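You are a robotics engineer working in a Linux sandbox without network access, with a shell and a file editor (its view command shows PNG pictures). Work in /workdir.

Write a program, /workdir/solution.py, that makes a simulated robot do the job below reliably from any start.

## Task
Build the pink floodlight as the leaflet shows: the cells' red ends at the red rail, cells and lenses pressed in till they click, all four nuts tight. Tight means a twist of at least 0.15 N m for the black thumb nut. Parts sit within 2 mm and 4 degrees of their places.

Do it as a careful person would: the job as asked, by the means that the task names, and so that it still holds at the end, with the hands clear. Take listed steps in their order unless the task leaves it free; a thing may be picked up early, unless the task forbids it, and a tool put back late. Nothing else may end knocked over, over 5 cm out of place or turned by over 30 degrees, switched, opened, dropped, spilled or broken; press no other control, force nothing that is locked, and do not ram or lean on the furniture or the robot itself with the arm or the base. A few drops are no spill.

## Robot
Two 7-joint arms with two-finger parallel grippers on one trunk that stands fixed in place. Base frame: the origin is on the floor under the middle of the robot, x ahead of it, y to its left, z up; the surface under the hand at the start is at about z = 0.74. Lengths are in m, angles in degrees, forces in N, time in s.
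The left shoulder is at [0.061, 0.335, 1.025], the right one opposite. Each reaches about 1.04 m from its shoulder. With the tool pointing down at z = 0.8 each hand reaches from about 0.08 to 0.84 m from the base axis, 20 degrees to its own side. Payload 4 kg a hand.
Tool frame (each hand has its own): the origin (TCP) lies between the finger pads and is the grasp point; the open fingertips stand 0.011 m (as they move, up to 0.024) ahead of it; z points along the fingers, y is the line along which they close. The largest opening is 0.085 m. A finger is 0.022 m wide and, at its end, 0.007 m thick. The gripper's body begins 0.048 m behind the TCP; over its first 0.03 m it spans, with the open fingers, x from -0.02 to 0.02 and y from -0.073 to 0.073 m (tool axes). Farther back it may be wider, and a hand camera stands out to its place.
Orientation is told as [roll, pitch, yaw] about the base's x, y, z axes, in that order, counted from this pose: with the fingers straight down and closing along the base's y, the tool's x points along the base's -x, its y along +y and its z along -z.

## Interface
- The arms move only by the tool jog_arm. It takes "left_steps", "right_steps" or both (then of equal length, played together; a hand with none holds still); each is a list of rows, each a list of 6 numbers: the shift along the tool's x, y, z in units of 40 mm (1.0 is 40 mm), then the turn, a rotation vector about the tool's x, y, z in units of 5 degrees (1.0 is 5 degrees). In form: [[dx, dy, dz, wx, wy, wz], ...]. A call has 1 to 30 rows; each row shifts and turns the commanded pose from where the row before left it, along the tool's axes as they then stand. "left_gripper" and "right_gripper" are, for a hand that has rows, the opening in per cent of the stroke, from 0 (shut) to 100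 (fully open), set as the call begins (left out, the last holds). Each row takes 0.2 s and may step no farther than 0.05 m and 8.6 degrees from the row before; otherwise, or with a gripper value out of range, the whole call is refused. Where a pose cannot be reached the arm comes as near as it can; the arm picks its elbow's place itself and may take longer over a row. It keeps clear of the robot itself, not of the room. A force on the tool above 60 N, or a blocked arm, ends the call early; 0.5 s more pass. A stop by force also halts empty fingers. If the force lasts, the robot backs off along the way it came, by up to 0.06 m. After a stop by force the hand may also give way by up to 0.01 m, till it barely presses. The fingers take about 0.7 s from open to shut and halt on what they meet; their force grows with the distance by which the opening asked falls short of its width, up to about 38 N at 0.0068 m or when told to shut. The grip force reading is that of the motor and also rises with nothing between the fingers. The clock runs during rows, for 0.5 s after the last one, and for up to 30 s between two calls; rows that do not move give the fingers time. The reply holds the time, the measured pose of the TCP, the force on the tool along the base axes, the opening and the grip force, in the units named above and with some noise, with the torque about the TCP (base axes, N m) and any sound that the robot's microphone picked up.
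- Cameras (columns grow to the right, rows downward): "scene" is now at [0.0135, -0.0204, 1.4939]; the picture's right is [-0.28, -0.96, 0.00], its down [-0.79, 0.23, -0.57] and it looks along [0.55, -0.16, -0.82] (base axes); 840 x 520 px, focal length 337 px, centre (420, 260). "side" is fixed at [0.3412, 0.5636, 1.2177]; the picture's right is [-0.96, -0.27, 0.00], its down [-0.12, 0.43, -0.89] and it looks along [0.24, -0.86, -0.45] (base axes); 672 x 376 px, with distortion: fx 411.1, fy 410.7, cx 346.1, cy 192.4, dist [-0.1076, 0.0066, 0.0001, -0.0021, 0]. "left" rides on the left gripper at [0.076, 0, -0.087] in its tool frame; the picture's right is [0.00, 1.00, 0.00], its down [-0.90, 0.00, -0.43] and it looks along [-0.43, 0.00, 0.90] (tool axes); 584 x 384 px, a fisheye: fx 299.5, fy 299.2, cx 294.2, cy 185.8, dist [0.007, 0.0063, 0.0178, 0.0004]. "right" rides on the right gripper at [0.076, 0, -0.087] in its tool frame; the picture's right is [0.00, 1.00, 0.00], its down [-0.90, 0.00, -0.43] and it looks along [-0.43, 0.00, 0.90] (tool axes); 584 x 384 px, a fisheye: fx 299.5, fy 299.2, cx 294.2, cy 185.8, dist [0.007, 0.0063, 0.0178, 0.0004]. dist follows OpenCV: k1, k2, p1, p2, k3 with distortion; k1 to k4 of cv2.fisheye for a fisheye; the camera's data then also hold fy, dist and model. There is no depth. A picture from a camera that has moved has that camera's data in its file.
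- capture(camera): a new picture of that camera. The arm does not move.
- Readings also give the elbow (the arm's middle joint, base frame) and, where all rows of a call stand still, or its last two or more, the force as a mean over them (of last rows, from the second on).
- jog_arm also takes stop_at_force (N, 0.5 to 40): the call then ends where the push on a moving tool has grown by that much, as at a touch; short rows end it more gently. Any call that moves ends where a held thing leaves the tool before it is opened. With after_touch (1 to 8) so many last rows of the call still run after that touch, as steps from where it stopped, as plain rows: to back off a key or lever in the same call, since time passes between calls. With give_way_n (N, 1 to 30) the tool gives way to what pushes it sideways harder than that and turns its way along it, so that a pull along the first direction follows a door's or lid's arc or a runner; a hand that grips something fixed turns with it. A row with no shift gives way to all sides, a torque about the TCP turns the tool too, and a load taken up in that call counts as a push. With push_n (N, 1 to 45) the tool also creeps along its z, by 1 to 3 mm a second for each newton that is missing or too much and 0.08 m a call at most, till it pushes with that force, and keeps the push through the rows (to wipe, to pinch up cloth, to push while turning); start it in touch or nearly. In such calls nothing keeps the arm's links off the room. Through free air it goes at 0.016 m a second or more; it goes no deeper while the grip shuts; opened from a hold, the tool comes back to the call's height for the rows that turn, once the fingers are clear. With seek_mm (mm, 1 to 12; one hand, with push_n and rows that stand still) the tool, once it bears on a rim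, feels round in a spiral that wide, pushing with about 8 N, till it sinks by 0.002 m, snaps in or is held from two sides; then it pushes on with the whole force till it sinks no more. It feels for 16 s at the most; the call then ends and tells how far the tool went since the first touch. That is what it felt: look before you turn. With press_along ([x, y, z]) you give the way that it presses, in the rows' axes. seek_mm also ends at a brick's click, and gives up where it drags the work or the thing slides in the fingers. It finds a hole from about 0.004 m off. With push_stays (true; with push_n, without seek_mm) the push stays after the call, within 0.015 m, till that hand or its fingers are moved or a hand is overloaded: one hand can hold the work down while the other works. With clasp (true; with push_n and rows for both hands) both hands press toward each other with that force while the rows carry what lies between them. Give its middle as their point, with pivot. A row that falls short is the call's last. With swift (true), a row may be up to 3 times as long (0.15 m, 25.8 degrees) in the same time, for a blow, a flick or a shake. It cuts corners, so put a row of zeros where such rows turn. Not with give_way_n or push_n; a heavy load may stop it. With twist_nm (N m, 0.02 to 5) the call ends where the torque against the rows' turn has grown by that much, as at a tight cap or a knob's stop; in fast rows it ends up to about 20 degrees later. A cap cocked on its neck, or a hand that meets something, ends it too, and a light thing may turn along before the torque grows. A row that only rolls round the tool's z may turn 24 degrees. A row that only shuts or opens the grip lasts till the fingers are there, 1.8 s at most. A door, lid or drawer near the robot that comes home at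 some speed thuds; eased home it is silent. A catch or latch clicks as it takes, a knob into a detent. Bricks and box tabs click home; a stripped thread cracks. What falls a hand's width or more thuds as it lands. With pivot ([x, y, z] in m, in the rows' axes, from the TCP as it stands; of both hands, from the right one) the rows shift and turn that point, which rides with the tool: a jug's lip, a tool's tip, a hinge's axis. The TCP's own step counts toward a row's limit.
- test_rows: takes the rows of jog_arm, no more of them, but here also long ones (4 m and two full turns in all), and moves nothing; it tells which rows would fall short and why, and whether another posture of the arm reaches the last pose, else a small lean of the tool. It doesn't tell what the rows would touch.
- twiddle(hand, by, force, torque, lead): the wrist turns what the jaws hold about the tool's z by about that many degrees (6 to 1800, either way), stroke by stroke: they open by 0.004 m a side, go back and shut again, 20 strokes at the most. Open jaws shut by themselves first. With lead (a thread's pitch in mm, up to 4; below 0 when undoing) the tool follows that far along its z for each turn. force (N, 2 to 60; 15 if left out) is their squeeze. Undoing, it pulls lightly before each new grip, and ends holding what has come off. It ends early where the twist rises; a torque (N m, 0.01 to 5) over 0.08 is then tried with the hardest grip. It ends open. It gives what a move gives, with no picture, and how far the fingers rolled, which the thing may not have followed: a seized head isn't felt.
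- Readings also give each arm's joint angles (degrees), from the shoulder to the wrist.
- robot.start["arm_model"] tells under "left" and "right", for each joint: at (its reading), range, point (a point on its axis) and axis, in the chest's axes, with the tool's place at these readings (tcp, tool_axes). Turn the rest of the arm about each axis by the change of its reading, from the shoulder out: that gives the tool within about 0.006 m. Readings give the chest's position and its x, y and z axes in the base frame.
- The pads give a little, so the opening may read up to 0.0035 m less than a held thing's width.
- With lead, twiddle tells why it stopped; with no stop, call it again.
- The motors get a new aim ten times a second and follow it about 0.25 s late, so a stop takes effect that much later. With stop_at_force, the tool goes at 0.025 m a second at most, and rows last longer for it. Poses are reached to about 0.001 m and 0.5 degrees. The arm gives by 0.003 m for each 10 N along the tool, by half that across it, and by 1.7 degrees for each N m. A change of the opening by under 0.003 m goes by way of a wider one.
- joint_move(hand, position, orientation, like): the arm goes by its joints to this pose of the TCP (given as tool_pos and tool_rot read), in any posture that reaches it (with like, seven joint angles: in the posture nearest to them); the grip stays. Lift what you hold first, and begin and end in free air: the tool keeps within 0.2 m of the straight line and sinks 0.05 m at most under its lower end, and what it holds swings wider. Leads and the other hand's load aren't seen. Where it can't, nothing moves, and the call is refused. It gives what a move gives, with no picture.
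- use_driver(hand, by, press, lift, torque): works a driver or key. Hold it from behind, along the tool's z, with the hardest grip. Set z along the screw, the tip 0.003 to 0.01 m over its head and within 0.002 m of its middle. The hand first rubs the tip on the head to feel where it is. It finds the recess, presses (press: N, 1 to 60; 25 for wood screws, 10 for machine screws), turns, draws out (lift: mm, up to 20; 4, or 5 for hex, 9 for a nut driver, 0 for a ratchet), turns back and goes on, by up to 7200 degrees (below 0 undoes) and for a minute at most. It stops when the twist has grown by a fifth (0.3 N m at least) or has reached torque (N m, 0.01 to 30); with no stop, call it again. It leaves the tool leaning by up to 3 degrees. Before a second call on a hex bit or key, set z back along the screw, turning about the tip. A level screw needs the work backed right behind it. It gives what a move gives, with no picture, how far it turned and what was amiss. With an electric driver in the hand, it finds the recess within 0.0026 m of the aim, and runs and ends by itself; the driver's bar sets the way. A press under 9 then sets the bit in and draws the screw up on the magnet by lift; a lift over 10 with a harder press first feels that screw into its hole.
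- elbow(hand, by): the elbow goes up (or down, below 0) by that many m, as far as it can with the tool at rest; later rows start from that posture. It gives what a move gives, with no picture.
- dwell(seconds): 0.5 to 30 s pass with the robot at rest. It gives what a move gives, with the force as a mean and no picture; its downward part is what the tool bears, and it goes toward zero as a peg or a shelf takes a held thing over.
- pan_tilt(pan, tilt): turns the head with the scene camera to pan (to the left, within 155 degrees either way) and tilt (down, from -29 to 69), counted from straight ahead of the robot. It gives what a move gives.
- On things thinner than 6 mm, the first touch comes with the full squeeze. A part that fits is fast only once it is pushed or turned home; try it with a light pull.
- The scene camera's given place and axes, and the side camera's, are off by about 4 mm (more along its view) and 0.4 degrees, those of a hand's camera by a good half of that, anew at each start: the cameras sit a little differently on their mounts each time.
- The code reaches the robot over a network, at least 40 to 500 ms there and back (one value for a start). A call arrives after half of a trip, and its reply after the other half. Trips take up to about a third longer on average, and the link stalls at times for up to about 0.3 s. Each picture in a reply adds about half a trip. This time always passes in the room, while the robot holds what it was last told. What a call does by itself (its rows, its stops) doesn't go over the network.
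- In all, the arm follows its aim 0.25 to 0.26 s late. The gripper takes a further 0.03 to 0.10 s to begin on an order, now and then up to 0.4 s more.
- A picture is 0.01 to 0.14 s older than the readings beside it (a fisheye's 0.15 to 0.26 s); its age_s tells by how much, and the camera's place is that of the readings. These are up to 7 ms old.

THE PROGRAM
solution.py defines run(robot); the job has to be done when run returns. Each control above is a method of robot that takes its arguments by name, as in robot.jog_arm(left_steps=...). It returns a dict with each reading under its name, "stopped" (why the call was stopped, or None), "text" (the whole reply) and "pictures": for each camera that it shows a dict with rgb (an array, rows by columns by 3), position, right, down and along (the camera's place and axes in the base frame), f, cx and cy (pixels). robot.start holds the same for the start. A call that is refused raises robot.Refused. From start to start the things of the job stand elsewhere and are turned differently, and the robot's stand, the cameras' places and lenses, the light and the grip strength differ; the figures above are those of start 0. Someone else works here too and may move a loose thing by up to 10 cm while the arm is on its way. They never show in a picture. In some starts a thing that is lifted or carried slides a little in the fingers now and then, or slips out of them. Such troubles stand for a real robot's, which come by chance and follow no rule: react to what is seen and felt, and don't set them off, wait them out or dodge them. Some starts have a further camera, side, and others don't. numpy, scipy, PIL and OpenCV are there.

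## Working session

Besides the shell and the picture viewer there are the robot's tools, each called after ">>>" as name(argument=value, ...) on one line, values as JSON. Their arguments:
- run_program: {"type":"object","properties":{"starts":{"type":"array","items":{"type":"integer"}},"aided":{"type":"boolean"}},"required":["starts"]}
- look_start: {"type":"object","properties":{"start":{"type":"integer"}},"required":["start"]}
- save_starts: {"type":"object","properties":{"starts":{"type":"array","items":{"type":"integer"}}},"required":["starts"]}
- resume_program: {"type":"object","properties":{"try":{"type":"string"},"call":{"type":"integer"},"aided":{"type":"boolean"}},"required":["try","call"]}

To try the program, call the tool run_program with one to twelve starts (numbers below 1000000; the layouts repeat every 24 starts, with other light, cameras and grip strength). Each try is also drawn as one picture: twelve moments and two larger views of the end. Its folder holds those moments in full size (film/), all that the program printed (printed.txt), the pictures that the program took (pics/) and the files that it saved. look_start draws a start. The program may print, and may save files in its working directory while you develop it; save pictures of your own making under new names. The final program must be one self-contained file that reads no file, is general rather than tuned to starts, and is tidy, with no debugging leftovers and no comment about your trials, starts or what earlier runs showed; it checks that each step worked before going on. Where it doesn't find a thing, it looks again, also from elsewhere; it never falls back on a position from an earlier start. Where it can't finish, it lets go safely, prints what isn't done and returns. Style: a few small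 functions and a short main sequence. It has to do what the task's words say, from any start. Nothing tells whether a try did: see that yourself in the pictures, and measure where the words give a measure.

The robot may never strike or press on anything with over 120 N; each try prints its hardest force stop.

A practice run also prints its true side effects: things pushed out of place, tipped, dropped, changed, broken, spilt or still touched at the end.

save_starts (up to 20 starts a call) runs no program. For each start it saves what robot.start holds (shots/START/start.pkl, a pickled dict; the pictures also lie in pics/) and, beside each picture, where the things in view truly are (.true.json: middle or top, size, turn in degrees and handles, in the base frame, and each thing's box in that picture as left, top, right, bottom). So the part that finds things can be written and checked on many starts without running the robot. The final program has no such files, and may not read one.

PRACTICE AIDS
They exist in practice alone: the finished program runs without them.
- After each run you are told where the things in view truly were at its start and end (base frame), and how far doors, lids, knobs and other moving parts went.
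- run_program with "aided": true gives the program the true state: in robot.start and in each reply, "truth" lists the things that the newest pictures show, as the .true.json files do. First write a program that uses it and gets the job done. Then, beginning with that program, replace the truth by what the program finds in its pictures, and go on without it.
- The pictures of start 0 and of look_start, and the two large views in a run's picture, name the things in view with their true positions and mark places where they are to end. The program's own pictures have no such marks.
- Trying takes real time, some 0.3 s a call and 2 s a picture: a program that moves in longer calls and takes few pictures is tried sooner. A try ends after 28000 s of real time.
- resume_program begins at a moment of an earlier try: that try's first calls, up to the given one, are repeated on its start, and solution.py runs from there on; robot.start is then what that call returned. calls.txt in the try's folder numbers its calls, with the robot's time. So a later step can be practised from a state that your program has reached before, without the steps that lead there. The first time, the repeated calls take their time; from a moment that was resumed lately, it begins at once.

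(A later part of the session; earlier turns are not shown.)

>>> run_program(starts=[79,80,90,91,92,93,94,95,96,97,98,99])

```text
start 79: the program ran to its end; ended at 1090 s after 559 calls; force stops 0; side effects: none; picture: runs/043_start79/film.png
truly, at the start (base frame, m): floodlight case middle [0.683, -0.052, 0.775], turned -90.0 degrees; lamp board middle [0.546, -0.37, 0.748], turned 24.0 degrees; pink filter middle [0.723, -0.277, 0.746], turned -90.0 degrees; front frame middle [0.727, 0.168, 0.751], turned -85.0 degrees; lithium cell middle [0.566, 0.283, 0.755], turned -159.0 degrees; lithium cell middle [0.483, 0.233, 0.749], turned 43.0 degrees; lithium cell middle [0.579, 0.16, 0.759], turned -83.0 degrees; lamp lens middle [0.5, 0.081, 0.749], turned -158.0 degrees; lamp lens middle [0.448, 0.054, 0.749], turned -45.0 degrees; lamp lens middle [0.47, 0.014, 0.749], turned 10.0 degrees; lamp lens middle [0.586, 0.043, 0.749], turned 110.0 degrees; lamp lens middle [0.526, -0.009, 0.749], turned -92.0 degrees; lamp lens middle [0.606, -0.089, 0.749], turned -99.0 degrees; black thumb nut middle [0.488, -0.046, 0.748], turned -45.0 degrees; black thumb nut middle [0.471, -0.186, 0.748], turned 134.0 degrees; black thumb nut middle [0.608, -0.195, 0.748], turned -94.0 degrees
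truly, at the end (base frame, m): floodlight case middle [0.685, -0.053, 0.775], turned -90.0 degrees; lamp board middle [0.685, -0.052, 0.776], turned 90.0 degrees; pink filter middle [0.685, -0.053, 0.796], turned -90.0 degrees; front frame middle [0.684, -0.053, 0.807], turned -90.0 degrees; lithium cell middle [0.685, -0.015, 0.757], turned -90.0 degrees; lithium cell middle [0.685, -0.091, 0.757], turned -90.0 degrees; lithium cell middle [0.685, -0.053, 0.757], turned -90.0 degrees; lamp lens middle [0.661, -0.052, 0.779], turned 146.0 degrees; lamp lens middle [0.709, -0.012, 0.779], turned -48.0 degrees; lamp lens middle [0.709, -0.052, 0.779], turned -35.0 degrees; lamp lens middle [0.709, -0.092, 0.779], turned 93.0 degrees; lamp lens middle [0.661, -0.012, 0.779], turned -133.0 degrees; lamp lens middle [0.661, -0.092, 0.779], turned -100.0 degrees; black thumb nut middle [0.727, -0.139, 0.809], turned -64.0 degrees; black thumb nut middle [0.643, 0.033, 0.809], turned 136.0 degrees; black thumb nut middle [0.643, -0.139, 0.809], turned -102.0 degrees
71 the cell is no longer where it was; trying again
557 The floodlight is built.
real 2111 cpu 26

start 80: the program ran to its end; ended at 999 s after 580 calls; force stops 0; side effects: none; picture: runs/043_start80/film.png
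truly, at the start (base frame, m): floodlight case middle [0.683, -0.123, 0.775], turned -90.0 degrees; lamp board middle [0.569, -0.343, 0.748], turned -111.0 degrees; pink filter middle [0.732, -0.358, 0.746], turned -105.0 degrees; front frame middle [0.722, 0.13, 0.751], turned -92.0 degrees; lithium cell middle [0.511, 0.243, 0.749], turned 133.0 degrees; lithium cell middle [0.593, 0.13, 0.759], turned 89.0 degrees; lithium cell middle [0.505, 0.05, 0.749], turned 34.0 degrees; lamp lens middle [0.488, -0.011, 0.749], turned 39.0 degrees; lamp lens middle [0.446, -0.037, 0.749], turned -180.0 degrees; lamp lens middle [0.452, -0.099, 0.749], turned -92.0 degrees; lamp lens middle [0.508, -0.086, 0.749], turned -85.0 degrees; lamp lens middle [0.551, -0.025, 0.749], turned -125.0 degrees; lamp lens middle [0.583, -0.101, 0.749], turned -64.0 degrees; black thumb nut middle [0.474, -0.174, 0.748], turned -83.0 degrees; black thumb nut middle [0.501, -0.25, 0.748], turned -117.0 degrees; black thumb nut middle [0.537, -0.181, 0.748], turned -105.0 degrees
truly, at the end (base frame, m): floodlight case middle [0.687, -0.116, 0.775], turned -87.0 degrees; lamp board middle [0.688, -0.117, 0.776], turned -87.0 degrees; pink filter middle [0.687, -0.117, 0.796], turned -87.0 degrees; front frame middle [0.687, -0.116, 0.807], turned -87.0 degrees; lithium cell middle [0.689, -0.154, 0.757], turned -88.0 degrees; lithium cell middle [0.685, -0.078, 0.757], turned -87.0 degrees; lithium cell middle [0.687, -0.116, 0.757], turned -87.0 degrees; lamp lens middle [0.709, -0.076, 0.779], turned 39.0 degrees; lamp lens middle [0.666, -0.158, 0.779], turned 154.0 degrees; lamp lens middle [0.662, -0.078, 0.779], turned -87.0 degrees; lamp lens middle [0.714, -0.156, 0.779],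 turned -109.0 degrees; lamp lens middle [0.712, -0.116, 0.779], turned -149.0 degrees; lamp lens middle [0.664, -0.118, 0.779], turned -79.0 degrees; black thumb nut middle [0.65, -0.204, 0.809], turned -104.0 degrees; black thumb nut middle [0.641, -0.033, 0.809], turned -114.0 degrees; black thumb nut middle [0.734, -0.2, 0.809], turned -117.0 degrees
578 The floodlight is built.
real 2211 cpu 25

start 90: the program ran to its end; ended at 1144 s after 588 calls; force stops 0; side effects: none; picture: runs/043_start90/film.png
truly, at the start (base frame, m): floodlight case middle [0.719, -0.158, 0.775], turned -90.0 degrees; lamp board middle [0.546, -0.436, 0.748], turned 60.0 degrees; pink filter middle [0.759, -0.383, 0.746], turned -90.0 degrees; front frame middle [0.759, 0.067, 0.751], turned -90.0 degrees; lithium cell middle [0.598, 0.19, 0.754], turned 0.0 degrees; lithium cell middle [0.611, 0.098, 0.759], turned 93.0 degrees; lithium cell middle [0.555, 0.032, 0.749], turned 15.0 degrees; lamp lens middle [0.556, -0.056, 0.749], turned -144.0 degrees; lamp lens middle [0.505, -0.044, 0.749], turned -120.0 degrees; lamp lens middle [0.543, -0.178, 0.749], turned -77.0 degrees; lamp lens middle [0.606, -0.039, 0.749], turned 15.0 degrees; lamp lens middle [0.511, -0.143, 0.749], turned -15.0 degrees; lamp lens middle [0.612, -0.271, 0.749], turned -86.0 degrees; black thumb nut middle [0.517, -0.248, 0.748], turned -76.0 degrees; black thumb nut middle [0.499, -0.34, 0.748], turned 5.0 degrees; black thumb nut middle [0.582, -0.207, 0.748], turned -116.0 degrees
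truly, at the end (base frame, m): floodlight case middle [0.719, -0.16, 0.775], turned -89.0 degrees; lamp board middle [0.719, -0.161, 0.776], turned 91.0 degrees; pink filter middle [0.718, -0.16, 0.796], turned 91.0 degrees; front frame middle [0.718, -0.16, 0.807], turned -89.0 degrees; lithium cell middle [0.719, -0.16, 0.758], turned -89.0 degrees; lithium cell middle [0.718, -0.122, 0.757], turned -89.0 degrees; lithium cell middle [0.72, -0.198, 0.757], turned -89.0 degrees; lamp lens middle [0.696, -0.201, 0.779], turned 145.0 degrees; lamp lens middle [0.694, -0.121, 0.779], turned -145.0 degrees; lamp lens middle [0.695, -0.161, 0.779], turned -123.0 degrees; lamp lens middle [0.743, -0.16, 0.779], turned -32.0 degrees; lamp lens middle [0.744, -0.2, 0.779], turned -31.0 degrees; lamp lens middle [0.742, -0.12, 0.779], turned -105.0 degrees; black thumb nut middle [0.678, -0.247, 0.809], turned -89.0 degrees; black thumb nut middle [0.675, -0.075, 0.809], turned -15.0 degrees; black thumb nut middle [0.762, -0.246, 0.809], turned -152.0 degrees
213 the lens is no longer where it was; trying again
586 The floodlight is built.
real 2472 cpu 24

start 91: the program ran to its end; ended at 1568 s after 745 calls; force stops 0; side effects: none; picture: runs/043_start91/film.png
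truly, at the start (base frame, m): floodlight case middle [0.683, -0.123, 0.775], turned -90.0 degrees; lamp board middle [0.547, -0.427, 0.748], turned -79.0 degrees; pink filter middle [0.723, -0.348, 0.746], turned -90.0 degrees; front frame middle [0.712, 0.11, 0.751], turned -85.0 degrees; lithium cell middle [0.614, 0.287, 0.749], turned -120.0 degrees; lithium cell middle [0.493, 0.064, 0.749], turned -157.0 degrees; lithium cell middle [0.583, 0.085, 0.759], turned -90.0 degrees; lamp lens middle [0.457, 0.004, 0.749], turned 29.0 degrees; lamp lens middle [0.461, -0.065, 0.749], turned -108.0 degrees; lamp lens middle [0.492, -0.1, 0.749], turned -86.0 degrees; lamp lens middle [0.531, -0.021, 0.749], turned -44.0 degrees; lamp lens middle [0.56, -0.05, 0.749], turned 171.0 degrees; lamp lens middle [0.605, -0.179, 0.749], turned -119.0 degrees; black thumb nut middle [0.457, -0.187, 0.748], turned -102.0 degrees; black thumb nut middle [0.501, -0.255, 0.748], turned 25.0 degrees; black thumb nut middle [0.512, -0.173, 0.748], turned -59.0 degrees
truly, at the end (base frame, m): floodlight case middle [0.687, -0.122, 0.775], turned -89.0 degrees; lamp board middle [0.687, -0.122, 0.776], turned 91.0 degrees; pink filter middle [0.686, -0.123, 0.796], turned 91.0 degrees; front frame middle [0.686, -0.122, 0.807], turned -89.0 degrees; lithium cell middle [0.686, -0.084, 0.757], turned -89.0 degrees; lithium cell middle [0.688, -0.16, 0.757], turned -89.0 degrees; lithium cell middle [0.687, -0.122, 0.757], turned -89.0 degrees; lamp lens middle [0.711, -0.122, 0.779], turned 16.0 degrees; lamp lens middle [0.711, -0.082, 0.779], turned -123.0 degrees; lamp lens middle [0.712, -0.162, 0.779], turned -113.0 degrees; lamp lens middle [0.663, -0.122, 0.779], turned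 -86.0 degrees; lamp lens middle [0.663, -0.082, 0.779], turned 44.0 degrees; lamp lens middle [0.664, -0.162, 0.779], turned -135.0 degrees; black thumb nut middle [0.643, -0.037, 0.809], turned -95.0 degrees; black thumb nut middle [0.646, -0.209, 0.809], turned 20.0 degrees; black thumb nut middle [0.727, -0.036, 0.809], turned -52.0 degrees
244 a part slipped out of the right hand; trying again
255 the fallen lens cannot be gripped; trying again
537 the nut has shifted in the fingers; trying again
743 The floodlight is built.
real 2917 cpu 34

start 92: the program ran to its end; ended at 1057 s after 545 calls; force stops 0; side effects: none; picture: runs/043_start92/film.png
truly, at the start (base frame, m): floodlight case middle [0.719, -0.087, 0.775], turned -90.0 degrees; lamp board middle [0.603, -0.347, 0.748], turned -76.0 degrees; pink filter middle [0.767, -0.326, 0.746], turned -97.0 degrees; front frame middle [0.759, 0.138, 0.751], turned -90.0 degrees; lithium cell middle [0.624, 0.266, 0.749], turned -43.0 degrees; lithium cell middle [0.513, 0.185, 0.749], turned 66.0 degrees; lithium cell middle [0.613, 0.124, 0.759], turned -91.0 degrees; lamp lens middle [0.507, 0.039, 0.749], turned -35.0 degrees; lamp lens middle [0.565, 0.054, 0.749], turned -89.0 degrees; lamp lens middle [0.499, -0.189, 0.749], turned -111.0 degrees; lamp lens middle [0.64, 0.049, 0.749], turned -65.0 degrees; lamp lens middle [0.565, -0.026, 0.749], turned -109.0 degrees; lamp lens middle [0.616, -0.116, 0.749], turned -102.0 degrees; black thumb nut middle [0.54, -0.105, 0.748], turned -84.0 degrees; black thumb nut middle [0.499, -0.258, 0.748], turned 70.0 degrees; black thumb nut middle [0.563, -0.157, 0.748], turned -78.0 degrees
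truly, at the end (base frame, m): floodlight case middle [0.722, -0.09, 0.775], turned -90.0 degrees; lamp board middle [0.722, -0.09, 0.776], turned 90.0 degrees; pink filter middle [0.722, -0.09, 0.796], turned -90.0 degrees; front frame middle [0.721, -0.09, 0.807], turned -90.0 degrees; lithium cell middle [0.722, -0.129, 0.757], turned 90.0 degrees; lithium cell middle [0.722, -0.052, 0.757], turned -90.0 degrees; lithium cell middle [0.722, -0.09, 0.757], turned -90.0 degrees; lamp lens middle [0.698, -0.09, 0.779], turned -92.0 degrees; lamp lens middle [0.746, -0.09, 0.779], turned -143.0 degrees; lamp lens middle [0.698, -0.13, 0.779], turned -125.0 degrees; lamp lens middle [0.746, -0.13, 0.779], turned -65.0 degrees; lamp lens middle [0.698, -0.05, 0.779], turned -138.0 degrees; lamp lens middle [0.746, -0.05, 0.779], turned -119.0 degrees; black thumb nut middle [0.764, -0.177, 0.809], turned -111.0 degrees; black thumb nut middle [0.68, -0.004, 0.809], turned 71.0 degrees; black thumb nut middle [0.68, -0.176, 0.809], turned -82.0 degrees
543 The floodlight is built.
real 2138 cpu 23

start 93: the program ran to its end; ended at 1176 s after 573 calls; force stops 0; side effects: none; picture: runs/043_start93/film.png
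truly, at the start (base frame, m): floodlight case middle [0.683, -0.052, 0.775], turned -90.0 degrees; lamp board middle [0.571, -0.314, 0.748], turned -88.0 degrees; pink filter middle [0.726, -0.292, 0.746], turned -95.0 degrees; front frame middle [0.723, 0.173, 0.751], turned -90.0 degrees; lithium cell middle [0.612, 0.299, 0.749], turned 104.0 degrees; lithium cell middle [0.486, 0.051, 0.749], turned -130.0 degrees; lithium cell middle [0.596, 0.159, 0.759], turned -81.0 degrees; lamp lens middle [0.487, 0.139, 0.749], turned -53.0 degrees; lamp lens middle [0.544, 0.098, 0.749], turned 21.0 degrees; lamp lens middle [0.466, -0.023, 0.749], turned 55.0 degrees; lamp lens middle [0.582, 0.063, 0.749], turned 16.0 degrees; lamp lens middle [0.528, -0.006, 0.749], turned -99.0 degrees; lamp lens middle [0.56, -0.05, 0.749], turned -112.0 degrees; black thumb nut middle [0.495, -0.117, 0.748], turned -89.0 degrees; black thumb nut middle [0.48, -0.18, 0.748], turned -92.0 degrees; black thumb nut middle [0.616, -0.18, 0.748], turned -100.0 degrees
truly, at the end (base frame, m): floodlight case middle [0.687, -0.051, 0.775], turned -88.0 degrees; lamp board middle [0.688, -0.051, 0.776], turned -88.0 degrees; pink filter middle [0.688, -0.051, 0.796], turned -89.0 degrees; front frame middle [0.687, -0.051, 0.807], turned -89.0 degrees; lithium cell middle [0.686, -0.013, 0.757], turned -89.0 degrees; lithium cell middle [0.688, -0.089, 0.757], turned -89.0 degrees; lithium cell middle [0.687, -0.051, 0.757], turned -88.0 degrees; lamp lens middle [0.663, -0.011, 0.779], turned -96.0 degrees; lamp lens middle [0.713, -0.09, 0.779], turned -24.0 degrees; lamp lens middle [0.665, -0.091, 0.779], turned 14.0 degrees; lamp lens middle [0.711, -0.01, 0.779], turned 4.0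 degrees; lamp lens middle [0.712, -0.05, 0.779], turned -140.0 degrees; lamp lens middle [0.664, -0.051, 0.779], turned -171.0 degrees; black thumb nut middle [0.727, 0.036, 0.809], turned -90.0 degrees; black thumb nut middle [0.643, 0.033, 0.809], turned -91.0 degrees; black thumb nut middle [0.648, -0.138, 0.809], turned -99.0 degrees
51 a part slipped out of the left hand; trying again
571 The floodlight is built.
real 2375 cpu 29

start 94: the program ran to its end; ended at 1007 s after 548 calls; force stops 0; side effects: none; picture: runs/043_start94/film.png
truly, at the start (base frame, m): floodlight case middle [0.683, -0.123, 0.775], turned -90.0 degrees; lamp board middle [0.572, -0.378, 0.748], turned -90.0 degrees; pink filter middle [0.723, -0.352, 0.746], turned -90.0 degrees; front frame middle [0.727, 0.095, 0.751], turned -87.0 degrees; lithium cell middle [0.611, 0.268, 0.749], turned 160.0 degrees; lithium cell middle [0.48, 0.167, 0.749], turned -118.0 degrees; lithium cell middle [0.516, 0.086, 0.754], turned -80.0 degrees; lamp lens middle [0.443, 0.021, 0.749], turned -85.0 degrees; lamp lens middle [0.487, -0.051, 0.749], turned -95.0 degrees; lamp lens middle [0.462, -0.105, 0.749], turned 15.0 degrees; lamp lens middle [0.576, -0.025, 0.749], turned -110.0 degrees; lamp lens middle [0.53, -0.075, 0.749], turned -93.0 degrees; lamp lens middle [0.56, -0.108, 0.749], turned -107.0 degrees; black thumb nut middle [0.481, -0.175, 0.748], turned -84.0 degrees; black thumb nut middle [0.628, -0.275, 0.748], turned -60.0 degrees; black thumb nut middle [0.551, -0.171, 0.748], turned -90.0 degrees
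truly, at the end (base frame, m): floodlight case middle [0.685, -0.125, 0.775], turned -88.0 degrees; lamp board middle [0.685, -0.125, 0.776], turned 92.0 degrees; pink filter middle [0.685, -0.125, 0.796], turned 92.0 degrees; front frame middle [0.684, -0.124, 0.807], turned -88.0 degrees; lithium cell middle [0.686, -0.163, 0.757], turned -89.0 degrees; lithium cell middle [0.684, -0.087, 0.757], turned -88.0 degrees; lithium cell middle [0.685, -0.125, 0.757], turned -88.0 degrees; lamp lens middle [0.66, -0.085, 0.779], turned -51.0 degrees; lamp lens middle [0.661, -0.125, 0.779], turned -134.0 degrees; lamp lens middle [0.71, -0.164, 0.779], turned -11.0 degrees; lamp lens middle [0.708, -0.084, 0.779], turned -138.0 degrees; lamp lens middle [0.662, -0.165, 0.779], turned -125.0 degrees; lamp lens middle [0.709, -0.124, 0.779], turned -134.0 degrees; black thumb nut middle [0.641, -0.04, 0.809], turned -83.0 degrees; black thumb nut middle [0.646, -0.212, 0.809], turned -80.0 degrees; black thumb nut middle [0.73, -0.21, 0.809], turned -107.0 degrees
546 The floodlight is built.
real 2116 cpu 23

start 95: the program ran to its end; ended at 1118 s after 583 calls; force stops 0; side effects: none; picture: runs/043_start95/film.png
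truly, at the start (base frame, m): floodlight case middle [0.683, -0.123, 0.775], turned -90.0 degrees; lamp board middle [0.517, -0.443, 0.748], turned 15.0 degrees; pink filter middle [0.718, -0.369, 0.746], turned -93.0 degrees; front frame middle [0.733, 0.117, 0.751], turned -95.0 degrees; lithium cell middle [0.634, 0.236, 0.749], turned 28.0 degrees; lithium cell middle [0.545, 0.162, 0.759], turned 98.0 degrees; lithium cell middle [0.551, 0.12, 0.759], turned -82.0 degrees; lamp lens middle [0.501, 0.007, 0.749], turned 110.0 degrees; lamp lens middle [0.491, -0.064, 0.749], turned -84.0 degrees; lamp lens middle [0.515, -0.149, 0.749], turned -82.0 degrees; lamp lens middle [0.57, 0.04, 0.749], turned -68.0 degrees; lamp lens middle [0.555, -0.058, 0.749], turned -91.0 degrees; lamp lens middle [0.608, -0.076, 0.749], turned -113.0 degrees; black thumb nut middle [0.518, -0.289, 0.748], turned -104.0 degrees; black thumb nut middle [0.471, -0.226, 0.748], turned -62.0 degrees; black thumb nut middle [0.617, -0.29, 0.748], turned -118.0 degrees
truly, at the end (base frame, m): floodlight case middle [0.682, -0.122, 0.775], turned -91.0 degrees; lamp board middle [0.682, -0.122, 0.776], turned 89.0 degrees; pink filter middle [0.682, -0.122, 0.796], turned 89.0 degrees; front frame middle [0.682, -0.122, 0.807], turned -91.0 degrees; lithium cell middle [0.683, -0.084, 0.757], turned -91.0 degrees; lithium cell middle [0.681, -0.16, 0.757], turned -91.0 degrees; lithium cell middle [0.682, -0.122, 0.757], turned -91.0 degrees; lamp lens middle [0.705, -0.162, 0.779], turned 49.0 degrees; lamp lens middle [0.706, -0.082, 0.779], turned -114.0 degrees; lamp lens middle [0.658, -0.122, 0.779], turned -111.0 degrees; lamp lens middle [0.658, -0.082, 0.779], turned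 -99.0 degrees; lamp lens middle [0.706, -0.122, 0.779], turned -123.0 degrees; lamp lens middle [0.657, -0.162, 0.779], turned -105.0 degrees; black thumb nut middle [0.642, -0.036, 0.809], turned -134.0 degrees; black thumb nut middle [0.639, -0.208, 0.809], turned -91.0 degrees; black thumb nut middle [0.726, -0.037, 0.809], turned -127.0 degrees
581 The floodlight is built.
real 2280 cpu 24

start 96: the program ran to its end; ended at 1226 s after 639 calls; force stops 0; side effects: none; picture: runs/043_start96/film.png
truly, at the start (base frame, m): floodlight case middle [0.683, -0.193, 0.775], turned -90.0 degrees; lamp board middle [0.528, -0.495, 0.748], turned 178.0 degrees; pink filter middle [0.72, -0.426, 0.746], turned -92.0 degrees; front frame middle [0.711, 0.03, 0.751], turned -86.0 degrees; lithium cell middle [0.483, 0.124, 0.749], turned -128.0 degrees; lithium cell middle [0.582, 0.067, 0.759], turned 91.0 degrees; lithium cell middle [0.49, 0.013, 0.749], turned 53.0 degrees; lamp lens middle [0.492, -0.092, 0.749], turned 11.0 degrees; lamp lens middle [0.471, -0.289, 0.749], turned -162.0 degrees; lamp lens middle [0.472, -0.186, 0.749], turned -113.0 degrees; lamp lens middle [0.557, -0.064, 0.749], turned -95.0 degrees; lamp lens middle [0.547, -0.123, 0.749], turned 150.0 degrees; lamp lens middle [0.578, -0.223, 0.749], turned -78.0 degrees; black thumb nut middle [0.485, -0.238, 0.748], turned -116.0 degrees; black thumb nut middle [0.479, -0.351, 0.748], turned -104.0 degrees; black thumb nut middle [0.622, -0.337, 0.748], turned -64.0 degrees
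truly, at the end (base frame, m): floodlight case middle [0.685, -0.194, 0.775], turned -89.0 degrees; lamp board middle [0.685, -0.195, 0.776], turned -89.0 degrees; pink filter middle [0.685, -0.195, 0.796], turned 91.0 degrees; front frame middle [0.684, -0.194, 0.807], turned -89.0 degrees; lithium cell middle [0.685, -0.194, 0.757], turned -89.0 degrees; lithium cell middle [0.684, -0.156, 0.757], turned -89.0 degrees; lithium cell middle [0.685, -0.232, 0.757], turned -89.0 degrees; lamp lens middle [0.709, -0.155, 0.779], turned -20.0 degrees; lamp lens middle [0.662, -0.235, 0.779], turned -175.0 degrees; lamp lens middle [0.661, -0.155, 0.779], turned -127.0 degrees; lamp lens middle [0.661, -0.195, 0.779], turned -122.0 degrees; lamp lens middle [0.71, -0.235, 0.779], turned 97.0 degrees; lamp lens middle [0.709, -0.195, 0.779], turned -92.0 degrees; black thumb nut middle [0.726, -0.108, 0.809], turned -146.0 degrees; black thumb nut middle [0.642, -0.109, 0.809], turned -118.0 degrees; black thumb nut middle [0.644, -0.281, 0.809], turned -112.0 degrees
341 the nut has shifted in the fingers; trying again
436 the nut is no longer where it was; trying again
637 The floodlight is built.
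real 2448 cpu 28

start 97: the program ran to its end; ended at 1137 s after 545 calls; force stops 0; side effects: none; picture: runs/043_start97/film.png
truly, at the start (base frame, m): floodlight case middle [0.683, -0.052, 0.775], turned -90.0 degrees; lamp board middle [0.573, -0.309, 0.748], turned -83.0 degrees; pink filter middle [0.723, -0.277, 0.746], turned -90.0 degrees; front frame middle [0.701, 0.166, 0.751], turned -87.0 degrees; lithium cell middle [0.579, 0.334, 0.749], turned -139.0 degrees; lithium cell middle [0.495, 0.228, 0.749], turned 46.0 degrees; lithium cell middle [0.58, 0.147, 0.759], turned -102.0 degrees; lamp lens middle [0.453, 0.07, 0.749], turned -96.0 degrees; lamp lens middle [0.503, 0.034, 0.749], turned -70.0 degrees; lamp lens middle [0.48, -0.131, 0.749], turned 78.0 degrees; lamp lens middle [0.538, 0.072, 0.749], turned -168.0 degrees; lamp lens middle [0.513, -0.021, 0.749], turned -85.0 degrees; lamp lens middle [0.567, 0.025, 0.749], turned -72.0 degrees; black thumb nut middle [0.504, -0.087, 0.748], turned -86.0 degrees; black thumb nut middle [0.458, -0.063, 0.748], turned 45.0 degrees; black thumb nut middle [0.551, -0.1, 0.748], turned -90.0 degrees
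truly, at the end (base frame, m): floodlight case middle [0.686, -0.052, 0.775], turned -90.0 degrees; lamp board middle [0.686, -0.053, 0.776], turned 90.0 degrees; pink filter middle [0.686, -0.052, 0.796], turned -89.0 degrees; front frame middle [0.685, -0.052, 0.807], turned -90.0 degrees; lithium cell middle [0.686, -0.014, 0.757], turned -90.0 degrees; lithium cell middle [0.686, -0.09, 0.757], turned -90.0 degrees; lithium cell middle [0.686, -0.052, 0.757], turned -90.0 degrees; lamp lens middle [0.662, -0.053, 0.779], turned -96.0 degrees; lamp lens middle [0.71, -0.012, 0.779], turned -114.0 degrees; lamp lens middle [0.662, -0.093, 0.779], turned 49.0 degrees; lamp lens middle [0.71, -0.092, 0.779], turned 89.0 degrees; lamp lens middle [0.662, -0.013, 0.779], turned -115.0 degrees; lamp lens middle [0.71, -0.052, 0.779], turned -115.0 degrees; black thumb nut middle [0.643, 0.033, 0.809], turned -80.0 degrees; black thumb nut middle [0.645, -0.139, 0.809], turned 22.0 degrees; black thumb nut middle [0.729, -0.138, 0.809], turned -111.0 degrees
543 The floodlight is built.
real 2210 cpu 23

start 98: the program ran to its end; ended at 1079 s after 635 calls; force stops 0; side effects: none; picture: runs/043_start98/film.png
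truly, at the start (base frame, m): floodlight case middle [0.721, -0.022, 0.775], turned -80.0 degrees; lamp board middle [0.571, -0.35, 0.748], turned -24.0 degrees; pink filter middle [0.753, -0.27, 0.746], turned -43.0 degrees; front frame middle [0.747, 0.214, 0.751], turned -83.0 degrees; lithium cell middle [0.523, 0.3, 0.749], turned -20.0 degrees; lithium cell middle [0.619, 0.234, 0.759], turned 90.0 degrees; lithium cell middle [0.619, 0.192, 0.759], turned -90.0 degrees; lamp lens middle [0.553, 0.134, 0.749], turned -37.0 degrees; lamp lens middle [0.531, 0.081, 0.749], turned -89.0 degrees; lamp lens middle [0.483, -0.111, 0.749], turned -153.0 degrees; lamp lens middle [0.535, 0.008, 0.749], turned 111.0 degrees; lamp lens middle [0.58, 0.06, 0.749], turned -39.0 degrees; lamp lens middle [0.635, -0.098, 0.749], turned -97.0 degrees; black thumb nut middle [0.529, -0.064, 0.748], turned -90.0 degrees; black thumb nut middle [0.521, -0.175, 0.748], turned -116.0 degrees; black thumb nut middle [0.587, -0.064, 0.748], turned -90.0 degrees
truly, at the end (base frame, m): floodlight case middle [0.725, -0.023, 0.775], turned -80.0 degrees; lamp board middle [0.726, -0.023, 0.776], turned -80.0 degrees; pink filter middle [0.725, -0.023, 0.796], turned -80.0 degrees; front frame middle [0.724, -0.023, 0.807], turned -80.0 degrees; lithium cell middle [0.718, 0.014, 0.757], turned -80.0 degrees; lithium cell middle [0.732, -0.06, 0.757], turned -80.0 degrees; lithium cell middle [0.725, -0.023, 0.757], turned -80.0 degrees; lamp lens middle [0.756, -0.058, 0.779], turned -34.0 degrees; lamp lens middle [0.709, -0.066, 0.779], turned -165.0 degrees; lamp lens middle [0.702, -0.027, 0.779], turned -141.0 degrees; lamp lens middle [0.695, 0.012, 0.779], turned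 153.0 degrees; lamp lens middle [0.749, -0.019, 0.779], turned -72.0 degrees; lamp lens middle [0.742, 0.021, 0.779], turned -72.0 degrees; black thumb nut middle [0.699, -0.115, 0.809], turned -96.0 degrees; black thumb nut middle [0.669, 0.054, 0.809], turned -146.0 degrees; black thumb nut middle [0.781, -0.1, 0.809], turned -102.0 degrees
75 a part slipped out of the left hand; trying again
191 the lens is no longer where it was; trying again
633 The floodlight is built.
real 2267 cpu 30

start 99: the program ran to its end; ended at 1051 s after 599 calls; force stops 0; side effects: none; picture: runs/043_start99/film.png
truly, at the start (base frame, m): floodlight case middle [0.719, -0.158, 0.775], turned -90.0 degrees; lamp board middle [0.572, -0.446, 0.748], turned 99.0 degrees; pink filter middle [0.769, -0.39, 0.746], turned 142.0 degrees; front frame middle [0.759, 0.067, 0.751], turned -90.0 degrees; lithium cell middle [0.517, 0.168, 0.749], turned 174.0 degrees; lithium cell middle [0.622, 0.149, 0.759], turned 110.0 degrees; lithium cell middle [0.606, 0.054, 0.755], turned 164.0 degrees; lamp lens middle [0.502, -0.203, 0.749], turned 40.0 degrees; lamp lens middle [0.51, -0.05, 0.749], turned 83.0 degrees; lamp lens middle [0.549, 0.006, 0.749], turned -73.0 degrees; lamp lens middle [0.625, -0.022, 0.749], turned -57.0 degrees; lamp lens middle [0.589, -0.062, 0.749], turned -61.0 degrees; lamp lens middle [0.55, -0.147, 0.749], turned -53.0 degrees; black thumb nut middle [0.55, -0.271, 0.748], turned -151.0 degrees; black thumb nut middle [0.515, -0.337, 0.748], turned 97.0 degrees; black thumb nut middle [0.585, -0.217, 0.748], turned -99.0 degrees
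truly, at the end (base frame, m): floodlight case middle [0.718, -0.162, 0.775], turned -89.0 degrees; lamp board middle [0.718, -0.162, 0.776], turned -89.0 degrees; pink filter middle [0.718, -0.162, 0.796], turned -89.0 degrees; front frame middle [0.718, -0.161, 0.807], turned -89.0 degrees; lithium cell middle [0.719, -0.2, 0.757], turned -89.0 degrees; lithium cell middle [0.718, -0.162, 0.757], turned -89.0 degrees; lithium cell middle [0.717, -0.124, 0.757], turned -89.0 degrees; lamp lens middle [0.694, -0.122, 0.779], turned 29.0 degrees; lamp lens middle [0.695, -0.202, 0.779], turned 57.0 degrees; lamp lens middle [0.742, -0.122, 0.779], turned -103.0 degrees; lamp lens middle [0.742, -0.162, 0.779], turned -69.0 degrees; lamp lens middle [0.743, -0.202, 0.779], turned -86.0 degrees; lamp lens middle [0.694, -0.162, 0.779], turned -65.0 degrees; black thumb nut middle [0.758, -0.075, 0.809], turned -158.0 degrees; black thumb nut middle [0.674, -0.077, 0.809], turned 68.0 degrees; black thumb nut middle [0.762, -0.247, 0.809], turned -125.0 degrees
254 the lens is no longer where it was; trying again
597 The floodlight is built.
real 2278 cpu 26
```

```bash
cd /workdir && ls && cat dev/mk.sh && wc -l src/*.py
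```

```text
dev
pics
runs
shots
solution.py
src
src_030
src_034
src_037
src_039
src_043
start0
v
#!/bin/bash
# mk.sh [extra dev files...]: builds solution.py
cd /workdir; cat src/*.py > dev/sol.py; cat src/*.py "$@" > solution.py
  266 src/1_parts.py
  259 src/2_vision.py
  278 src/3_arm.py
  580 src/4_job.py
 1383 total
```

```bash
cd /workdir && ls -d tries/043* 2>/dev/null | head -20; cat dev/tr.sh; diff -r src src_043 && echo same
```

```text
#!/bin/bash
# tr.sh run_start from to [grep]
n=${1%_*}; s=${1#*_}
awk -v a=$2 -v b=$3 '$1>=a && $1<=b' /workdir/runs/$(printf %03d $n)_start$s/trace.txt | grep -E "${4:-.}" | sed -E "s/\{'stop_at_force': ([0-9]+)\}/f\1/; s/ +/ /g; s/, /,/g; s/-0\.0 /0 /g; s/ 0\.0 / 0 /g; s/; the commanded pose is now the measured one//"
same
```

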